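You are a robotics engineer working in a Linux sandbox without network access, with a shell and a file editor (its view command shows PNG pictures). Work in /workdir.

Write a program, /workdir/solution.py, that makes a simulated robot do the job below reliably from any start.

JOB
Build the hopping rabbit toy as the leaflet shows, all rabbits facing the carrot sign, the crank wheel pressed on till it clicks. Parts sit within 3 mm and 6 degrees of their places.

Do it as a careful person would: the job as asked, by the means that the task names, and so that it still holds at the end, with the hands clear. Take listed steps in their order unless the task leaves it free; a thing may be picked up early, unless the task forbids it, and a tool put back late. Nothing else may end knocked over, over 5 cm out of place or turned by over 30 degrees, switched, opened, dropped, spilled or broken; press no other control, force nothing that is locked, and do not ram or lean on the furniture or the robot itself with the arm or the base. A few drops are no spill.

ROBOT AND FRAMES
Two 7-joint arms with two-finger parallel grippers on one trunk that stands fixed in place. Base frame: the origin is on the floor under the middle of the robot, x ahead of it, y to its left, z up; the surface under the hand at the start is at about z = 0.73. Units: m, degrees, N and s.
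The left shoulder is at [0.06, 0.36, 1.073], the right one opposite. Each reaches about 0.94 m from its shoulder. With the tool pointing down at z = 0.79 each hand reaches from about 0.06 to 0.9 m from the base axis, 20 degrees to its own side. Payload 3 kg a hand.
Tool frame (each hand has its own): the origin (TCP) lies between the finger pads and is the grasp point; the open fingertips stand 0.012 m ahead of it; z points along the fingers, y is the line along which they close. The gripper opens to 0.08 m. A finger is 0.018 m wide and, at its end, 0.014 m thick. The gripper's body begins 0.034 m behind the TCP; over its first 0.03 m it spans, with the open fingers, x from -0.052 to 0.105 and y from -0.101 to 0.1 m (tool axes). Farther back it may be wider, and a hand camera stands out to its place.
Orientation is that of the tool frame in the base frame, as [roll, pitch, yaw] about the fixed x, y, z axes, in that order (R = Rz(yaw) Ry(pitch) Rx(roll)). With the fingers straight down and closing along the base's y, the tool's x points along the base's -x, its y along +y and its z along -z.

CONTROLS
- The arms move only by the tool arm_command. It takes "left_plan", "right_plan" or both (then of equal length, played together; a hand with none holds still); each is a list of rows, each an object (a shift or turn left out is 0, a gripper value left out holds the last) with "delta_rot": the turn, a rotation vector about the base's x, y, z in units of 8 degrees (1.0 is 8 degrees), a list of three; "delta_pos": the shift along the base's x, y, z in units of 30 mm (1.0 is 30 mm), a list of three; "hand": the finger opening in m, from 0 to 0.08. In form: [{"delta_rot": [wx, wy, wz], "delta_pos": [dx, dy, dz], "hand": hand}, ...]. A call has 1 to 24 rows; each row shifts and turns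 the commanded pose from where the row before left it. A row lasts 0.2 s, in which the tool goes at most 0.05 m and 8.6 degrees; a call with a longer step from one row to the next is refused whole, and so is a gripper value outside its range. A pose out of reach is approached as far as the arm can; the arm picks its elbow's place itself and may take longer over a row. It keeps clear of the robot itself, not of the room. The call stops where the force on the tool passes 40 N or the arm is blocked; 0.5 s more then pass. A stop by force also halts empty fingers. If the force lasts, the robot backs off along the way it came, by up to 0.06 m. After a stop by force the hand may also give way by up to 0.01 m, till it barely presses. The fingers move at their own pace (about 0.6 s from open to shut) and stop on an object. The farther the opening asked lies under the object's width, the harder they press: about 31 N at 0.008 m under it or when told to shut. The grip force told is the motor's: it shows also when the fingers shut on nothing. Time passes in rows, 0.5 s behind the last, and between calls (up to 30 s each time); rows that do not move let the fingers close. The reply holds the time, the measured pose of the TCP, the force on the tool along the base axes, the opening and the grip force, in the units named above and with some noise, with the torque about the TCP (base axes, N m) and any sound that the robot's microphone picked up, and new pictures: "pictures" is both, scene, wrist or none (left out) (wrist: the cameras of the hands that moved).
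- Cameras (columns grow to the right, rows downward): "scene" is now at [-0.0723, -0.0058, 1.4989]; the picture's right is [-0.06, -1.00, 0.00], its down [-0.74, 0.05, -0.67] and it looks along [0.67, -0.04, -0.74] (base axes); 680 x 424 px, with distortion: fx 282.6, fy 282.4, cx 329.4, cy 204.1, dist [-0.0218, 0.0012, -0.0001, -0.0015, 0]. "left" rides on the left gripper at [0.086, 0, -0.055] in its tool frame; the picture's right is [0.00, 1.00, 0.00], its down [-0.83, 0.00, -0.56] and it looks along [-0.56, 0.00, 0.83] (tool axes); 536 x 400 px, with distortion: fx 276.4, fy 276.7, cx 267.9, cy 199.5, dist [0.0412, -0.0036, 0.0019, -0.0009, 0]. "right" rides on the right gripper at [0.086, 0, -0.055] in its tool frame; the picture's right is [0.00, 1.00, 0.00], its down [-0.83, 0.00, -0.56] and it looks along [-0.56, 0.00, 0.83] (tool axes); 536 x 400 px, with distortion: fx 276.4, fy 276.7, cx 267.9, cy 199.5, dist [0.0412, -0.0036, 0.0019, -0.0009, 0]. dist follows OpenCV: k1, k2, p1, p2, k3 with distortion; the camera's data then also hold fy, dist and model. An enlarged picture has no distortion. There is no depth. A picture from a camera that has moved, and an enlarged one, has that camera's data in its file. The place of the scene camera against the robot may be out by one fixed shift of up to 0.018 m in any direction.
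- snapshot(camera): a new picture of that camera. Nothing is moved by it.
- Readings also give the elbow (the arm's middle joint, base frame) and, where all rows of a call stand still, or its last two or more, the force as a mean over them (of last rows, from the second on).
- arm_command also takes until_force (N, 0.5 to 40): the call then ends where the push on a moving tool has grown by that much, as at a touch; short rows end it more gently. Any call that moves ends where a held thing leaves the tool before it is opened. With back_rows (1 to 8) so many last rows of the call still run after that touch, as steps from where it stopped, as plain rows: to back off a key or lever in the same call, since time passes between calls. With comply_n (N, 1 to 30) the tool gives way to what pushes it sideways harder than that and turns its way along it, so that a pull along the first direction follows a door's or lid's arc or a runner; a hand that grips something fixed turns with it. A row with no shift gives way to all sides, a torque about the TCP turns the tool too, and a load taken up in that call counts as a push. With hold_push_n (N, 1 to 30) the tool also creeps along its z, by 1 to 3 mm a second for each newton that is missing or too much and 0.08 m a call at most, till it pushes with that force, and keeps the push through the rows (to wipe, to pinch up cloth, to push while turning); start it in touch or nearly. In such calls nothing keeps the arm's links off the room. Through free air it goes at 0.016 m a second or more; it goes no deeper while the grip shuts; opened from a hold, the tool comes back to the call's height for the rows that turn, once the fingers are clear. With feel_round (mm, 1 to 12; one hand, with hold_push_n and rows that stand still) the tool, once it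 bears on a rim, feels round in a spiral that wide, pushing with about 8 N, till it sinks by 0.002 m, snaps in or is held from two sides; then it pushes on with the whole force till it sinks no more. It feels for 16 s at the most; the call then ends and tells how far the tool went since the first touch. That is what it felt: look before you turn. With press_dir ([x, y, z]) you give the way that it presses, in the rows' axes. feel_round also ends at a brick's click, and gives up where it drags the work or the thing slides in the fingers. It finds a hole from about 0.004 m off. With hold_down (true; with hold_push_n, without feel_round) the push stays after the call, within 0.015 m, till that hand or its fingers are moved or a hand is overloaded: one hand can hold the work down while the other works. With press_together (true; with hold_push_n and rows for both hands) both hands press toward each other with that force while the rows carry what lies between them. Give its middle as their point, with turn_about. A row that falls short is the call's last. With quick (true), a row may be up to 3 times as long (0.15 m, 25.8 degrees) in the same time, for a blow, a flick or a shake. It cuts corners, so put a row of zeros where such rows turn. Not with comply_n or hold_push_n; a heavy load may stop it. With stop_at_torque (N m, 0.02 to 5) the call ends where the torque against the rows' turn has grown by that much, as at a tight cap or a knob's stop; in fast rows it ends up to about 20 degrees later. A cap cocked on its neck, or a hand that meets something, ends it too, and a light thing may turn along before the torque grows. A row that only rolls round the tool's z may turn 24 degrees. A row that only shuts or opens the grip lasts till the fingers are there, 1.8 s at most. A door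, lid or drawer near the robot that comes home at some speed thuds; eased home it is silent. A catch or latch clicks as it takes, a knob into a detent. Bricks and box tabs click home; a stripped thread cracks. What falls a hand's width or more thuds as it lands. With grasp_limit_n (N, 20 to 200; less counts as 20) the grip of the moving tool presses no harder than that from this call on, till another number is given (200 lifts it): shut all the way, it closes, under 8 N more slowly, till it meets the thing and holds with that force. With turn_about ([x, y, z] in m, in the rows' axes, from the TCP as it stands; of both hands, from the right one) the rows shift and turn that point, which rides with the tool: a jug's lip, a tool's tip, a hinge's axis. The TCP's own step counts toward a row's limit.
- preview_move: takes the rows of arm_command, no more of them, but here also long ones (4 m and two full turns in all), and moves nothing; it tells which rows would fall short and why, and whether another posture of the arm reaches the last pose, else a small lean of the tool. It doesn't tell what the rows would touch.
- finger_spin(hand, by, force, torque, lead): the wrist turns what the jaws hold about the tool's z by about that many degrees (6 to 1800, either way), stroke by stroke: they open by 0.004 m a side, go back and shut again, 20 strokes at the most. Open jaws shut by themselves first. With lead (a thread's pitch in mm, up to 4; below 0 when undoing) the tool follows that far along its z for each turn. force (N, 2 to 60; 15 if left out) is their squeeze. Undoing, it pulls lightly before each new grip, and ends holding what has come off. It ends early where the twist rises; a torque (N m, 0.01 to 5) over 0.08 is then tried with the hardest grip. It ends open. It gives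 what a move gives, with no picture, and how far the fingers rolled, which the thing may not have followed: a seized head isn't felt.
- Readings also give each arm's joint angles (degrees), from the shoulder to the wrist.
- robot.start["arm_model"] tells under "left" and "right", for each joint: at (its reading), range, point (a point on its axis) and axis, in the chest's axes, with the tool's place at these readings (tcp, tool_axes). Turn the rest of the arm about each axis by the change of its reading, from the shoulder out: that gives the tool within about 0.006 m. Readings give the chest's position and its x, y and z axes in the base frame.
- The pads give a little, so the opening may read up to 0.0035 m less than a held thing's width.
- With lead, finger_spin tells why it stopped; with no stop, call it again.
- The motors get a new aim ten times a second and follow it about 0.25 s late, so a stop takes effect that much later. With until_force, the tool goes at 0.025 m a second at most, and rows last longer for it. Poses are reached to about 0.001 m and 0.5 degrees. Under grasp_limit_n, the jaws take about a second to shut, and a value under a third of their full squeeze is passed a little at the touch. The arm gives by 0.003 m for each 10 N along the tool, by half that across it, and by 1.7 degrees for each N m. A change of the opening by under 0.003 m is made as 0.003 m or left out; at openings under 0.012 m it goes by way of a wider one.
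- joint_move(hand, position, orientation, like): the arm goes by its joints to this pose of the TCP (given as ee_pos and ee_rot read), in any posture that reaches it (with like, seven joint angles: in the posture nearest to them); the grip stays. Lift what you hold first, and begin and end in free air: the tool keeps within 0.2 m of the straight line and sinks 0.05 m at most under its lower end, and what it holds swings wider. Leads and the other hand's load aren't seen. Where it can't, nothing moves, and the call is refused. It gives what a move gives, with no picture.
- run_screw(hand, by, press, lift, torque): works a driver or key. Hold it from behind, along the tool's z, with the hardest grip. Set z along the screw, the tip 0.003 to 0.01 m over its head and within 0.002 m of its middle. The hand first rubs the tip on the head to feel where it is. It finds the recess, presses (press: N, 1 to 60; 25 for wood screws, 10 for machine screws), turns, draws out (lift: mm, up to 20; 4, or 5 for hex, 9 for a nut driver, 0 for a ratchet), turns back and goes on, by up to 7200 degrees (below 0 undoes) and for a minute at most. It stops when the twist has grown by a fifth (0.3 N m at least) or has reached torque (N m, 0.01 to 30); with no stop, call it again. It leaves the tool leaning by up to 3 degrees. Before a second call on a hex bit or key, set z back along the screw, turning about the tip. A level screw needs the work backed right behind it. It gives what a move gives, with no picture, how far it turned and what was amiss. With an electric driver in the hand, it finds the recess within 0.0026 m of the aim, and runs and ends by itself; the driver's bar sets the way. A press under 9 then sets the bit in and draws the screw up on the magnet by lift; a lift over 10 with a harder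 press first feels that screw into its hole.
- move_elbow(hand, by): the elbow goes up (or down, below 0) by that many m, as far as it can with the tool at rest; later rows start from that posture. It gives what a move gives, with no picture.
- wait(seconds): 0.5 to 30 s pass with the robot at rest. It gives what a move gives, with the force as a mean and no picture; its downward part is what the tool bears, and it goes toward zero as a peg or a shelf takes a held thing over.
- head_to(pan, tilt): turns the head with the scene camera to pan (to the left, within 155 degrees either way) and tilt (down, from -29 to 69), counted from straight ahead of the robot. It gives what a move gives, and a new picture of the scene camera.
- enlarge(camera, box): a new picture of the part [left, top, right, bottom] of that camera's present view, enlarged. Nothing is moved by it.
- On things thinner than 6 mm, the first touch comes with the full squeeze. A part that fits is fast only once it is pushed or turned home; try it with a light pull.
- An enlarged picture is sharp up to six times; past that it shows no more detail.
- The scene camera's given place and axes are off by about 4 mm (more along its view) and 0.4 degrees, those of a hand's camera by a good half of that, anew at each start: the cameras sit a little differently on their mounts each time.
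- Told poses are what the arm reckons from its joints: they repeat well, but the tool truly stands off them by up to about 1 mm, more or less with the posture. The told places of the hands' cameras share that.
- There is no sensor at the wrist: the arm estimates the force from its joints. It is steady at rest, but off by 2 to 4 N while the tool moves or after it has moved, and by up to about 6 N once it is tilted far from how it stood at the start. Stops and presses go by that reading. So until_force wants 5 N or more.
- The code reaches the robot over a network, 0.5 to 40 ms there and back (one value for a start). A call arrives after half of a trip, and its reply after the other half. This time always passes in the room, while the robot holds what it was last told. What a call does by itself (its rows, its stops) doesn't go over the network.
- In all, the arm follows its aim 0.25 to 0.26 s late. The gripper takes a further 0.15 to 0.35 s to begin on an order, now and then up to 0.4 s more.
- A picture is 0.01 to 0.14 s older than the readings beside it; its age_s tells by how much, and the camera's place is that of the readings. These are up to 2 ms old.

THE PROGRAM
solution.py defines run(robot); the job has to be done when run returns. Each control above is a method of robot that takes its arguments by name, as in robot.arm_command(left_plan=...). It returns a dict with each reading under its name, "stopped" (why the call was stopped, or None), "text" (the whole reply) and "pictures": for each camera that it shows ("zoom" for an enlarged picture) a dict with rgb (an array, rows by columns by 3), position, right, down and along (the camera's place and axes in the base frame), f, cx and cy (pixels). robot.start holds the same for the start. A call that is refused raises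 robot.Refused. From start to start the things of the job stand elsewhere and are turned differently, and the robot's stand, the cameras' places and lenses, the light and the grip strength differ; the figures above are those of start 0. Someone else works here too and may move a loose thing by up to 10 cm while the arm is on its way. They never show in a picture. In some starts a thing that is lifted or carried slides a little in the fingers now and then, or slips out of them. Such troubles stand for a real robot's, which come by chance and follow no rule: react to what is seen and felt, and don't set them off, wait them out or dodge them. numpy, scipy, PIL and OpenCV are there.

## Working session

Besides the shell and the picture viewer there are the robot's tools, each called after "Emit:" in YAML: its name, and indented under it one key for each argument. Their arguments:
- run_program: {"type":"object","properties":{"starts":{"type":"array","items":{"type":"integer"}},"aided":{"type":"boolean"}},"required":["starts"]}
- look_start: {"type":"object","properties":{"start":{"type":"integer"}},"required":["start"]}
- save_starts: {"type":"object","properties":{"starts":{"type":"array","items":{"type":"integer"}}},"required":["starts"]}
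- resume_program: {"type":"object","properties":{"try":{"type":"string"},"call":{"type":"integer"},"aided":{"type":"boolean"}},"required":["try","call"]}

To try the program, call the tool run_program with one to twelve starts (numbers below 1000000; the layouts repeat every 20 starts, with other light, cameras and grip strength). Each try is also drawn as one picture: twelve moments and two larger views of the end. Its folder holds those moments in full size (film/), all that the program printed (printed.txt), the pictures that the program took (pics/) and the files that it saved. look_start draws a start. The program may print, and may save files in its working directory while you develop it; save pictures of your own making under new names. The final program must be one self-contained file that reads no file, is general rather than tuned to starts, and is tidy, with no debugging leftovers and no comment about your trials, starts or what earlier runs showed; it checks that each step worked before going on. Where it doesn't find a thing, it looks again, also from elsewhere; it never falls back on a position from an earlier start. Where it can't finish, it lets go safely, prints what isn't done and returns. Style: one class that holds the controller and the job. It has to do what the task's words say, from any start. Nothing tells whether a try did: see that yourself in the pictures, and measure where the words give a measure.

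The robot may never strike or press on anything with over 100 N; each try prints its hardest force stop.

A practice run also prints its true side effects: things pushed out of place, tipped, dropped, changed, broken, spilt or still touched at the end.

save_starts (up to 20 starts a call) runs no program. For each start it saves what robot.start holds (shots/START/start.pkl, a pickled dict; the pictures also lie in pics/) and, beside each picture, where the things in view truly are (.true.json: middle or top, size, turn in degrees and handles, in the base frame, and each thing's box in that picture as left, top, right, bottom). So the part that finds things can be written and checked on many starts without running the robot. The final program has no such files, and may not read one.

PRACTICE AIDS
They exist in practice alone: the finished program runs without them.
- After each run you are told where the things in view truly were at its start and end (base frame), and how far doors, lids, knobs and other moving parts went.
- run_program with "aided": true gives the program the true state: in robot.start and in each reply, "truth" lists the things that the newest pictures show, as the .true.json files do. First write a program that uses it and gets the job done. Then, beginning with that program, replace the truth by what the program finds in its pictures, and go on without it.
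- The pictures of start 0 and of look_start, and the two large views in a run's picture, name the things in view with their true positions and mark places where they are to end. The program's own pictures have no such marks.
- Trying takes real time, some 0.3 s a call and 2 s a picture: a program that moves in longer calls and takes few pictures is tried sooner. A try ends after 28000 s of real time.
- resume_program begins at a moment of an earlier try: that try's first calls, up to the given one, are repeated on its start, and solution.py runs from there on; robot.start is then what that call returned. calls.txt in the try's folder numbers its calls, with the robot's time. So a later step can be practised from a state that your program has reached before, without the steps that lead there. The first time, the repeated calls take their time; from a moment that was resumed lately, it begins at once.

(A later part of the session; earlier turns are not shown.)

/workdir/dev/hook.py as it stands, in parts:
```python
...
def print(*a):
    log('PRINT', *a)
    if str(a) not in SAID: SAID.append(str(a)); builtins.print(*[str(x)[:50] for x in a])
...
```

Emit:
run_program:
  starts: [137,138,139,140,141,142,143,144,145,146,147,148]

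```text
start 137: the program ran to its end; ended at 509 s after 442 calls; force stops 0; side effects: none; picture: runs/057_start137/film.png
truly, at the start (base frame, m): end wall middle [0.735, 0.24, 0.804], turned -90.0 degrees; end wall middle [0.735, 0.295, 0.804], turned -90.0 degrees; cam shaft middle [0.62, 0.043, 0.779], turned -146.0 degrees; grass deck middle [0.543, 0.05, 0.765], turned -90.0 degrees; guide block middle [0.595, -0.135, 0.763], turned -90.0 degrees; white hopping rabbit middle [0.595, 0.221, 0.807], turned -90.0 degrees; guide block middle [0.595, -0.19, 0.763], turned -90.0 degrees; pink hopping rabbit middle [0.595, 0.293, 0.807], turned -90.0 degrees; guide block middle [0.595, -0.245, 0.763], turned -90.0 degrees; yellow hopping rabbit middle [0.595, 0.365, 0.807], turned -90.0 degrees; carrot sign middle [0.735, -0.24, 0.787], turned -90.0 degrees; crank wheel middle [0.735, -0.159, 0.772], turned 163.0 degrees; cam toy board middle [0.665, 0.05, 0.757], turned -90.0 degrees; toy plinth middle [0.725, 0.05, 0.759], turned -90.0 degrees
truly, at the end (base frame, m): end wall middle [0.726, -0.049, 0.811], turned -90.0 degrees; end wall middle [0.726, 0.151, 0.811], turned -90.0 degrees; cam shaft middle [0.725, 0.044, 0.804], turned 178.0 degrees; grass deck middle [0.726, 0.05, 0.855], turned -90.0 degrees; guide block middle [0.726, 0.116, 0.859], turned -90.0 degrees; white hopping rabbit middle [0.726, 0.117, 0.875], turned -90.0 degrees; guide block middle [0.726, 0.062, 0.859], turned -90.0 degrees; pink hopping rabbit middle [0.726, 0.062, 0.886], turned -90.0 degrees; guide block middle [0.726, 0.008, 0.859], turned -90.0 degrees; yellow hopping rabbit middle [0.727, 0.008, 0.885], turned -90.0 degrees; carrot sign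 middle [0.726, -0.032, 0.884], turned -90.0 degrees; crank wheel middle [0.725, -0.081, 0.806], turned 0.0 degrees
The toy is built.

start 138: the program ran to its end; ended at 528 s after 420 calls; force stops 0; side effects: none; picture: runs/057_start138/film.png
truly, at the start (base frame, m): end wall middle [0.635, 0.14, 0.804], turned -90.0 degrees; end wall middle [0.635, 0.195, 0.804], turned -90.0 degrees; cam shaft middle [0.52, -0.057, 0.779], turned -146.0 degrees; grass deck middle [0.443, -0.05, 0.765], turned -90.0 degrees; guide block middle [0.495, -0.235, 0.763], turned -90.0 degrees; white hopping rabbit middle [0.495, 0.12, 0.807], turned -90.0 degrees; guide block middle [0.495, -0.29, 0.763], turned -90.0 degrees; pink hopping rabbit middle [0.495, 0.192, 0.807], turned -90.0 degrees; guide block middle [0.495, -0.345, 0.763], turned -90.0 degrees; yellow hopping rabbit middle [0.495, 0.264, 0.807], turned -90.0 degrees; carrot sign middle [0.635, -0.34, 0.787], turned -90.0 degrees; crank wheel middle [0.635, -0.259, 0.772], turned 163.0 degrees; cam toy leaflet middle [0.857, -0.127, 0.863], turned -90.0 degrees; toy plinth middle [0.625, -0.05, 0.759], turned -90.0 degrees; cam toy board middle [0.565, -0.05, 0.757], turned -90.0 degrees
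truly, at the end (base frame, m): end wall middle [0.625, -0.15, 0.811], turned -90.0 degrees; end wall middle [0.625, 0.05, 0.811], turned -90.0 degrees; cam shaft middle [0.626, -0.057, 0.804], turned 138.0 degrees; grass deck middle [0.626, -0.049, 0.855], turned -90.0 degrees; guide block middle [0.626, 0.017, 0.859], turned -90.0 degrees; white hopping rabbit middle [0.627, 0.017, 0.875], turned -90.0 degrees; guide block middle [0.626, -0.037, 0.859], turned -90.0 degrees; pink hopping rabbit middle [0.625, -0.037, 0.886], turned -90.0 degrees; guide block middle [0.626, -0.092, 0.859], turned -90.0 degrees; yellow hopping rabbit middle [0.626, -0.091, 0.885], turned -90.0 degrees; carrot sign middle [0.626, -0.131, 0.884], turned -90.0 degrees; crank wheel middle [0.625, -0.182, 0.806], turned 0.0 degrees
The toy is built.

start 139: the program ran to its end; ended at 541 s after 462 calls; force stops 0; side effects: none; picture: runs/057_start139/film.png
truly, at the start (base frame, m): end wall middle [0.635, 0.19, 0.804], turned -90.0 degrees; end wall middle [0.635, 0.245, 0.804], turned -90.0 degrees; cam shaft middle [0.52, -0.007, 0.779], turned -146.0 degrees; grass deck middle [0.443, 0.0, 0.765], turned -90.0 degrees; guide block middle [0.495, -0.185, 0.763], turned -90.0 degrees; white hopping rabbit middle [0.495, 0.17, 0.807], turned -90.0 degrees; guide block middle [0.495, -0.24, 0.763], turned -90.0 degrees; pink hopping rabbit middle [0.495, 0.242, 0.807], turned -90.0 degrees; guide block middle [0.495, -0.295, 0.763], turned -90.0 degrees; yellow hopping rabbit middle [0.495, 0.314, 0.807], turned -90.0 degrees; carrot sign middle [0.635, -0.29, 0.787], turned -90.0 degrees; crank wheel middle [0.635, -0.209, 0.772], turned 163.0 degrees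; toy plinth middle [0.625, 0.0, 0.759], turned -90.0 degrees; cam toy board middle [0.565, 0.0, 0.757], turned -90.0 degrees; cam toy leaflet middle [0.852, 0.076, 0.863], turned -88.0 degrees
truly, at the end (base frame, m): end wall middle [0.626, -0.099, 0.811], turned -90.0 degrees; end wall middle [0.625, 0.101, 0.811], turned -90.0 degrees; cam shaft middle [0.625, -0.006, 0.804], turned 177.0 degrees; grass deck middle [0.626, 0.0, 0.855], turned -90.0 degrees; guide block middle [0.626, 0.066, 0.859], turned -90.0 degrees; white hopping rabbit middle [0.627, 0.066, 0.875], turned -90.0 degrees; guide block middle [0.626, 0.012, 0.859], turned -90.0 degrees; pink hopping rabbit middle [0.625, 0.012, 0.886], turned -90.0 degrees; guide block middle [0.626, -0.042, 0.859], turned -90.0 degrees; yellow hopping rabbit middle [0.626, -0.041, 0.885], turned -90.0 degrees; carrot sign middle [0.626, -0.082, 0.884], turned -90.0 degrees; crank wheel middle [0.626, -0.131, 0.806], turned -180.0 degrees
The toy is built.

start 140: the program ran to its end; ended at 496 s after 426 calls; force stops 0; side effects: none; picture: runs/057_start140/film.png
truly, at the start (base frame, m): end wall middle [0.685, 0.14, 0.804], turned -90.0 degrees; end wall middle [0.685, 0.195, 0.804], turned -90.0 degrees; cam shaft middle [0.57, -0.057, 0.779], turned -146.0 degrees; grass deck middle [0.493, -0.05, 0.765], turned -90.0 degrees; guide block middle [0.545, -0.235, 0.763], turned -90.0 degrees; white hopping rabbit middle [0.545, 0.12, 0.807], turned -90.0 degrees; guide block middle [0.545, -0.29, 0.763], turned -90.0 degrees; pink hopping rabbit middle [0.545, 0.192, 0.807], turned -90.0 degrees; guide block middle [0.545, -0.345, 0.763], turned -90.0 degrees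; yellow hopping rabbit middle [0.545, 0.264, 0.807], turned -90.0 degrees; carrot sign middle [0.685, -0.34, 0.787], turned -90.0 degrees; crank wheel middle [0.685, -0.259, 0.772], turned 163.0 degrees; cam toy board middle [0.615, -0.05, 0.757], turned -90.0 degrees; toy plinth middle [0.675, -0.05, 0.759], turned -90.0 degrees
truly, at the end (base frame, m): end wall middle [0.675, -0.15, 0.811], turned -90.0 degrees; end wall middle [0.675, 0.05, 0.811], turned -90.0 degrees; cam shaft middle [0.674, -0.057, 0.804], turned 177.0 degrees; grass deck middle [0.675, -0.05, 0.855], turned -90.0 degrees; guide block middle [0.675, 0.016, 0.859], turned -90.0 degrees; white hopping rabbit middle [0.675, 0.016, 0.875], turned -90.0 degrees; guide block middle [0.675, -0.038, 0.859], turned -90.0 degrees; pink hopping rabbit middle [0.674, -0.038, 0.886], turned -90.0 degrees; guide block middle [0.675, -0.092, 0.859], turned -90.0 degrees; yellow hopping rabbit middle [0.676, -0.091, 0.885], turned -90.0 degrees; carrot sign middle [0.675, -0.132, 0.884], turned -90.0 degrees; crank wheel middle [0.674, -0.181, 0.806], turned 180.0 degrees
The toy is built.

start 141: the program ran to its end; ended at 497 s after 422 calls; force stops 0; side effects: none; picture: runs/057_start141/film.png
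truly, at the start (base frame, m): end wall middle [0.735, 0.19, 0.804], turned -90.0 degrees; end wall middle [0.735, 0.245, 0.804], turned -90.0 degrees; cam shaft middle [0.62, -0.007, 0.779], turned -146.0 degrees; grass deck middle [0.543, 0.0, 0.765], turned -90.0 degrees; guide block middle [0.595, -0.185, 0.763], turned -90.0 degrees; white hopping rabbit middle [0.595, 0.171, 0.807], turned -90.0 degrees; guide block middle [0.595, -0.24, 0.763], turned -90.0 degrees; pink hopping rabbit middle [0.595, 0.243, 0.807], turned -90.0 degrees; guide block middle [0.595, -0.295, 0.763], turned -90.0 degrees; yellow hopping rabbit middle [0.595, 0.315, 0.807], turned -90.0 degrees; carrot sign middle [0.735, -0.29, 0.787], turned -90.0 degrees; crank wheel middle [0.735, -0.209, 0.772], turned 163.0 degrees; cam toy board middle [0.665, 0.0, 0.757], turned -90.0 degrees; toy plinth middle [0.725, 0.0, 0.759], turned -90.0 degrees
truly, at the end (base frame, m): end wall middle [0.726, -0.1, 0.811], turned -90.0 degrees; end wall middle [0.726, 0.1, 0.811], turned -90.0 degrees; cam shaft middle [0.725, -0.006, 0.804], turned 7.0 degrees; grass deck middle [0.726, 0.0, 0.855], turned -90.0 degrees; guide block middle [0.726, 0.066, 0.859], turned -90.0 degrees; white hopping rabbit middle [0.727, 0.066, 0.875], turned -90.0 degrees; guide block middle [0.726, 0.012, 0.859], turned -90.0 degrees; pink hopping rabbit middle [0.726, 0.012, 0.886], turned -90.0 degrees; guide block middle [0.726, -0.042, 0.859], turned -90.0 degrees; yellow hopping rabbit middle [0.726, -0.042, 0.885], turned -90.0 degrees; carrot sign middle [0.726, -0.081, 0.884], turned -90.0 degrees; crank wheel middle [0.726, -0.131, 0.806], turned 1.0 degrees
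The toy is built.

start 142: the program ran to its end; ended at 496 s after 417 calls; force stops 0; side effects: none; picture: runs/057_start142/film.png
truly, at the start (base frame, m): end wall middle [0.635, 0.24, 0.804], turned -90.0 degrees; end wall middle [0.635, 0.295, 0.804], turned -90.0 degrees; cam shaft middle [0.52, 0.043, 0.779], turned -146.0 degrees; grass deck middle [0.443, 0.05, 0.765], turned -90.0 degrees; guide block middle [0.495, -0.135, 0.763], turned -90.0 degrees; white hopping rabbit middle [0.495, 0.22, 0.807], turned -90.0 degrees; guide block middle [0.495, -0.19, 0.763], turned -90.0 degrees; pink hopping rabbit middle [0.495, 0.292, 0.807], turned -90.0 degrees; guide block middle [0.495, -0.245, 0.763], turned -90.0 degrees; yellow hopping rabbit middle [0.495, 0.364, 0.807], turned -90.0 degrees; carrot sign middle [0.635, -0.24, 0.787], turned -90.0 degrees; crank wheel middle [0.635, -0.16, 0.772], turned 163.0 degrees; toy plinth middle [0.625, 0.05, 0.759], turned -90.0 degrees; cam toy board middle [0.565, 0.05, 0.757], turned -90.0 degrees; cam toy leaflet middle [0.898, 0.011, 0.863], turned -91.0 degrees
truly, at the end (base frame, m): end wall middle [0.625, -0.05, 0.811], turned -90.0 degrees; end wall middle [0.625, 0.15, 0.811], turned -90.0 degrees; cam shaft middle [0.625, 0.043, 0.804], turned 61.0 degrees; grass deck middle [0.626, 0.05, 0.855], turned -90.0 degrees; guide block middle [0.626, 0.116, 0.859], turned -90.0 degrees; white hopping rabbit middle [0.625, 0.117, 0.875], turned -90.0 degrees; guide block middle [0.626, 0.062, 0.859], turned -90.0 degrees; pink hopping rabbit middle [0.625, 0.062, 0.885], turned -90.0 degrees; guide block middle [0.626, 0.008, 0.859], turned -90.0 degrees; yellow hopping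 rabbit middle [0.627, 0.008, 0.885], turned -90.0 degrees; carrot sign middle [0.626, -0.032, 0.884], turned -90.0 degrees; crank wheel middle [0.625, -0.081, 0.806], turned 6.0 degrees
The toy is built.

start 143: the program ran to its end; ended at 507 s after 422 calls; force stops 0; side effects: none; picture: runs/057_start143/film.png
truly, at the start (base frame, m): end wall middle [0.585, 0.09, 0.804], turned -90.0 degrees; end wall middle [0.585, 0.145, 0.804], turned -90.0 degrees; cam shaft middle [0.47, -0.107, 0.779], turned -146.0 degrees; grass deck middle [0.393, -0.1, 0.765], turned -90.0 degrees; guide block middle [0.445, -0.285, 0.763], turned -90.0 degrees; white hopping rabbit middle [0.445, 0.07, 0.807], turned -90.0 degrees; guide block middle [0.445, -0.34, 0.763], turned -90.0 degrees; pink hopping rabbit middle [0.445, 0.142, 0.807], turned -90.0 degrees; guide block middle [0.445, -0.395, 0.763], turned -90.0 degrees; yellow hopping rabbit middle [0.445, 0.214, 0.807], turned -90.0 degrees; carrot sign middle [0.585, -0.39, 0.787], turned -90.0 degrees; crank wheel middle [0.585, -0.309, 0.772], turned 163.0 degrees; toy plinth middle [0.575, -0.1, 0.759], turned -90.0 degrees; cam toy board middle [0.515, -0.1, 0.757], turned -90.0 degrees; cam toy leaflet middle [0.817, -0.119, 0.863], turned -96.0 degrees
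truly, at the end (base frame, m): end wall middle [0.576, -0.2, 0.811], turned -90.0 degrees; end wall middle [0.575, 0.0, 0.811], turned -90.0 degrees; cam shaft middle [0.575, -0.106, 0.804], turned 178.0 degrees; grass deck middle [0.576, -0.099, 0.855], turned -90.0 degrees; guide block middle [0.576, -0.033, 0.859], turned -90.0 degrees; white hopping rabbit middle [0.576, -0.033, 0.875], turned -90.0 degrees; guide block middle [0.576, -0.087, 0.859], turned -90.0 degrees; pink hopping rabbit middle [0.575, -0.087, 0.886], turned -90.0 degrees; guide block middle [0.576, -0.141, 0.859], turned -90.0 degrees; yellow hopping rabbit middle [0.577, -0.141, 0.885], turned -90.0 degrees; carrot sign middle [0.576, -0.182, 0.884], turned -90.0 degrees; crank wheel middle [0.575, -0.231, 0.806], turned 180.0 degrees
The toy is built.

start 144: the program ran to its end; ended at 507 s after 409 calls; force stops 0; side effects: none; picture: runs/057_start144/film.png
truly, at the start (base frame, m): end wall middle [0.685, 0.24, 0.804], turned -90.0 degrees; end wall middle [0.685, 0.295, 0.804], turned -90.0 degrees; cam shaft middle [0.57, 0.043, 0.779], turned -146.0 degrees; grass deck middle [0.493, 0.05, 0.765], turned -90.0 degrees; guide block middle [0.545, -0.135, 0.763], turned -90.0 degrees; white hopping rabbit middle [0.545, 0.22, 0.807], turned -90.0 degrees; guide block middle [0.545, -0.19, 0.763], turned -90.0 degrees; pink hopping rabbit middle [0.545, 0.292, 0.807], turned -90.0 degrees; guide block middle [0.545, -0.245, 0.763], turned -90.0 degrees; yellow hopping rabbit middle [0.545, 0.364, 0.807], turned -90.0 degrees; carrot sign middle [0.685, -0.24, 0.787], turned -90.0 degrees; crank wheel middle [0.685, -0.159, 0.772], turned 163.0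 degrees; cam toy board middle [0.615, 0.05, 0.757], turned -90.0 degrees; toy plinth middle [0.675, 0.05, 0.759], turned -90.0 degrees
truly, at the end (base frame, m): end wall middle [0.675, -0.049, 0.811], turned -90.0 degrees; end wall middle [0.675, 0.15, 0.811], turned -90.0 degrees; cam shaft middle [0.676, 0.043, 0.804], turned 163.0 degrees; grass deck middle [0.675, 0.051, 0.855], turned -90.0 degrees; guide block middle [0.675, 0.116, 0.859], turned -90.0 degrees; white hopping rabbit middle [0.675, 0.116, 0.875], turned -90.0 degrees; guide block middle [0.676, 0.062, 0.859], turned -90.0 degrees; pink hopping rabbit middle [0.675, 0.063, 0.885], turned -90.0 degrees; guide block middle [0.676, 0.009, 0.859], turned -90.0 degrees; yellow hopping rabbit middle [0.676, 0.009, 0.885], turned -90.0 degrees; carrot sign middle [0.676, -0.031, 0.884], turned -90.0 degrees; crank wheel middle [0.676, -0.081, 0.806], turned 46.0 degrees
The toy is built.

start 145: the program ran to its end; ended at 521 s after 428 calls; force stops 0; side effects: none; picture: runs/057_start145/film.png
truly, at the start (base frame, m): end wall middle [0.635, 0.14, 0.804], turned -90.0 degrees; end wall middle [0.635, 0.195, 0.804], turned -90.0 degrees; cam shaft middle [0.52, -0.057, 0.779], turned -146.0 degrees; grass deck middle [0.443, -0.05, 0.765], turned -90.0 degrees; guide block middle [0.495, -0.235, 0.763], turned -90.0 degrees; white hopping rabbit middle [0.495, 0.12, 0.807], turned -90.0 degrees; guide block middle [0.495, -0.29, 0.763], turned -90.0 degrees; pink hopping rabbit middle [0.495, 0.192, 0.807], turned -90.0 degrees; guide block middle [0.495, -0.345, 0.763], turned -90.0 degrees; yellow hopping rabbit middle [0.495, 0.264, 0.807], turned -90.0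 degrees; carrot sign middle [0.635, -0.34, 0.787], turned -90.0 degrees; crank wheel middle [0.635, -0.26, 0.772], turned 163.0 degrees; toy plinth middle [0.625, -0.05, 0.759], turned -90.0 degrees; cam toy board middle [0.565, -0.05, 0.757], turned -90.0 degrees
truly, at the end (base frame, m): end wall middle [0.625, -0.15, 0.811], turned -90.0 degrees; end wall middle [0.625, 0.05, 0.811], turned -90.0 degrees; cam shaft middle [0.626, -0.057, 0.804], turned 42.0 degrees; grass deck middle [0.626, -0.05, 0.855], turned -90.0 degrees; guide block middle [0.626, 0.016, 0.859], turned -90.0 degrees; white hopping rabbit middle [0.626, 0.016, 0.875], turned -90.0 degrees; guide block middle [0.626, -0.038, 0.859], turned -90.0 degrees; pink hopping rabbit middle [0.625, -0.038, 0.886], turned -90.0 degrees; guide block middle [0.626, -0.092, 0.859], turned -90.0 degrees; yellow hopping rabbit middle [0.626, -0.091, 0.885], turned -90.0 degrees; carrot sign middle [0.626, -0.132, 0.884], turned -90.0 degrees; crank wheel middle [0.626, -0.182, 0.806], turned 0.0 degrees
The toy is built.

start 146: the program ran to its end; ended at 479 s after 407 calls; force stops 0; side effects: none; picture: runs/057_start146/film.png
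truly, at the start (base frame, m): end wall middle [0.735, 0.24, 0.804], turned -90.0 degrees; end wall middle [0.735, 0.295, 0.804], turned -90.0 degrees; cam shaft middle [0.62, 0.043, 0.779], turned -146.0 degrees; grass deck middle [0.543, 0.05, 0.765], turned -90.0 degrees; guide block middle [0.595, -0.135, 0.763], turned -90.0 degrees; white hopping rabbit middle [0.595, 0.221, 0.807], turned -90.0 degrees; guide block middle [0.595, -0.19, 0.763], turned -90.0 degrees; pink hopping rabbit middle [0.595, 0.293, 0.807], turned -90.0 degrees; guide block middle [0.595, -0.245, 0.763], turned -90.0 degrees; yellow hopping rabbit middle [0.595, 0.365, 0.807], turned -90.0 degrees; carrot sign middle [0.735, -0.24, 0.787], turned -90.0 degrees; crank wheel middle [0.735, -0.159, 0.772], turned 163.0 degrees; cam toy board middle [0.665, 0.05, 0.757], turned -90.0 degrees; toy plinth middle [0.725, 0.05, 0.759], turned -90.0 degrees
truly, at the end (base frame, m): end wall middle [0.725, -0.049, 0.811], turned -90.0 degrees; end wall middle [0.725, 0.15, 0.811], turned -90.0 degrees; cam shaft middle [0.725, 0.044, 0.804], turned 178.0 degrees; grass deck middle [0.726, 0.05, 0.855], turned -90.0 degrees; guide block middle [0.726, 0.117, 0.859], turned -90.0 degrees; white hopping rabbit middle [0.726, 0.117, 0.875], turned -90.0 degrees; guide block middle [0.726, 0.063, 0.859], turned -90.0 degrees; pink hopping rabbit middle [0.725, 0.063, 0.886], turned -90.0 degrees; guide block middle [0.725, 0.008, 0.859], turned -90.0 degrees; yellow hopping rabbit middle [0.726, 0.008, 0.885], turned -90.0 degrees; carrot sign middle [0.726, -0.032, 0.884], turned -90.0 degrees; crank wheel middle [0.725, -0.081, 0.806], turned 12.0 degrees
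The toy is built.

start 147: the program ran to its end; ended at 496 s after 401 calls; force stops 0; side effects: none; picture: runs/057_start147/film.png
truly, at the start (base frame, m): end wall middle [0.735, 0.19, 0.804], turned -90.0 degrees; end wall middle [0.735, 0.245, 0.804], turned -90.0 degrees; cam shaft middle [0.62, -0.007, 0.779], turned -146.0 degrees; grass deck middle [0.543, 0.0, 0.765], turned -90.0 degrees; guide block middle [0.595, -0.185, 0.763], turned -90.0 degrees; white hopping rabbit middle [0.595, 0.171, 0.807], turned -90.0 degrees; guide block middle [0.595, -0.24, 0.763], turned -90.0 degrees; pink hopping rabbit middle [0.595, 0.243, 0.807], turned -90.0 degrees; guide block middle [0.595, -0.295, 0.763], turned -90.0 degrees; yellow hopping rabbit middle [0.595, 0.315, 0.807], turned -90.0 degrees; carrot sign middle [0.735, -0.29, 0.787], turned -90.0 degrees; crank wheel middle [0.735, -0.209, 0.772], turned 163.0 degrees; cam toy board middle [0.665, 0.0, 0.757], turned -90.0 degrees; toy plinth middle [0.725, 0.0, 0.759], turned -90.0 degrees
truly, at the end (base frame, m): end wall middle [0.725, -0.099, 0.811], turned -90.0 degrees; end wall middle [0.726, 0.101, 0.811], turned -90.0 degrees; cam shaft middle [0.726, -0.006, 0.804], turned 176.0 degrees; grass deck middle [0.726, 0.0, 0.855], turned -90.0 degrees; guide block middle [0.725, 0.066, 0.859], turned -90.0 degrees; white hopping rabbit middle [0.725, 0.067, 0.875], turned -90.0 degrees; guide block middle [0.725, 0.012, 0.859], turned -90.0 degrees; pink hopping rabbit middle [0.725, 0.013, 0.885], turned -90.0 degrees; guide block middle [0.726, -0.042, 0.859], turned -90.0 degrees; yellow hopping rabbit middle [0.726, -0.042, 0.885], turned -90.0 degrees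; carrot sign middle [0.726, -0.082, 0.884], turned -90.0 degrees; crank wheel middle [0.725, -0.131, 0.806], turned 0.0 degrees
The toy is built.

start 148: the program ran to its end; ended at 513 s after 431 calls; force stops 0; side effects: none; picture: runs/057_start148/film.png
truly, at the start (base frame, m): end wall middle [0.735, 0.24, 0.804], turned -90.0 degrees; end wall middle [0.735, 0.295, 0.804], turned -90.0 degrees; cam shaft middle [0.62, 0.043, 0.779], turned -146.0 degrees; grass deck middle [0.543, 0.05, 0.765], turned -90.0 degrees; guide block middle [0.595, -0.135, 0.763], turned -90.0 degrees; white hopping rabbit middle [0.595, 0.22, 0.807], turned -90.0 degrees; guide block middle [0.595, -0.19, 0.763], turned -90.0 degrees; pink hopping rabbit middle [0.595, 0.292, 0.807], turned -90.0 degrees; guide block middle [0.595, -0.245, 0.763], turned -90.0 degrees; yellow hopping rabbit middle [0.595, 0.364, 0.807], turned -90.0 degrees; carrot sign middle [0.735, -0.24, 0.787], turned -90.0 degrees; crank wheel middle [0.735, -0.16, 0.772], turned 163.0 degrees; cam toy board middle [0.665, 0.05, 0.757], turned -90.0 degrees
truly, at the end (base frame, m): end wall middle [0.725, -0.05, 0.811], turned -90.0 degrees; end wall middle [0.726, 0.15, 0.811], turned -90.0 degrees; cam shaft middle [0.725, 0.043, 0.804], turned 179.0 degrees; grass deck middle [0.726, 0.049, 0.855], turned -90.0 degrees; guide block middle [0.726, 0.115, 0.859], turned -91.0 degrees; white hopping rabbit middle [0.727, 0.116, 0.875], turned -91.0 degrees; guide block middle [0.726, 0.061, 0.859], turned -91.0 degrees; pink hopping rabbit middle [0.725, 0.062, 0.886], turned -90.0 degrees; guide block middle [0.726, 0.008, 0.859], turned -90.0 degrees; yellow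 hopping rabbit middle [0.726, 0.008, 0.885], turned -90.0 degrees; carrot sign middle [0.725, -0.033, 0.884], turned -90.0 degrees; crank wheel middle [0.725, -0.082, 0.806], turned 0.0 degrees
The toy is built.
```

```bash
cd /workdir; cmp solution.py old/solution_056.py && echo "tested build in place"; grep -nE "truth|open\(|pickle|imread|imwrite|\.load|DEV|TODO|debug|trial|start [0-9]" solution.py; echo "--- classes / prints / comments"; grep -nE "^class |^def run|print\(" solution.py; grep -nE "^\s*#" solution.py | grep -v -- '----'; python - <<'EOF'
import ast,re
s=open('/workdir/solution.py').read(); t=ast.parse(s)
names=[n.name for n in ast.walk(t) if isinstance(n,(ast.FunctionDef,ast.ClassDef))]
names+=[a.asname or a.name for n in t.body if isinstance(n,(ast.Import,ast.ImportFrom)) for a in n.names]
names+=[x.id for n in t.body if isinstance(n,ast.Assign) for g in n.targets for x in ast.walk(g) if isinstance(x,ast.Name)]
print('unused:',[n for n in set(names) if len(re.findall(r'\b%s\b'%n,s))<2])
EOF
python - <<'EOF'
import glob,cv2,numpy as np
out=[]
for r in ('056_start130','057_start143','057_start148'):
    f=sorted(glob.glob('/workdir/runs/%s/pics/*_zoom.png'%r))[-6]
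    out.append(cv2.resize(cv2.imread(f),(536,400))[::-1,::-1])
cv2.imwrite('/workdir/pics/t.png',np.hstack(out))
EOF
```

```text
tested build in place
--- classes / prints / comments
797:class Setback(Exception):
801:class Failure(Exception):
805:class ToyBuilder:
1205:                print(f"{trouble}; looking again")
1726:                print(f"{trouble}; trying again")
1738:                print(trouble)
1758:                print(trouble)
1760:        print("Not done: " + ", ".join(missing) if missing else "The toy is built.")
1776:def run(robot):
313:# A grip is the usual way to take an upright part; a pinch is a pair of faces to take it by from any side.
316:# within: how well it must be lined up along x and y; sunk: how deep it stands in its holder;
317:# twins: moves that leave it the same; rests: turns after which it can be laid on a flat top.
344:# home: on the mat; seat: on the plinth; depth: how far it goes into its parent.
400:# How far a thing may be off: the spread of its shifts and turns, the spans from which its edges are
401:# drawn in, and the shift and the turn within a plane over which it is sought if it is not there.
651:# What a part can lie on: how far its colour can be trusted, how much it counts if a spot is too bright,
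652:# and its colour over that of the area which is sampled for it.
791:# The tool's pose is meant on the part, a place's pose on its parent.
unused: ['__init__']
```

View /workdir/pics/t.png

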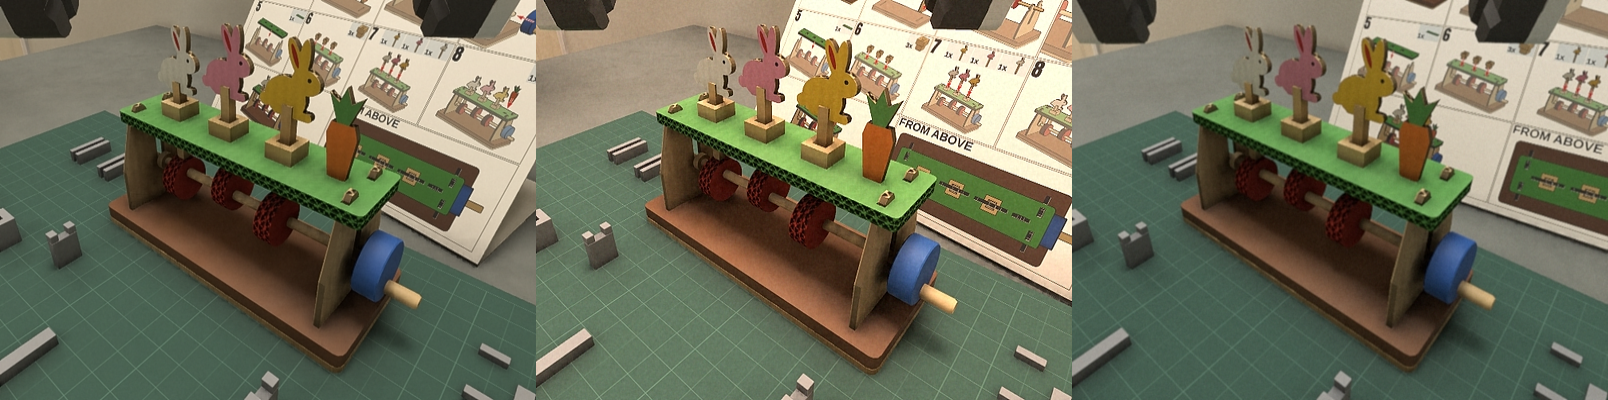

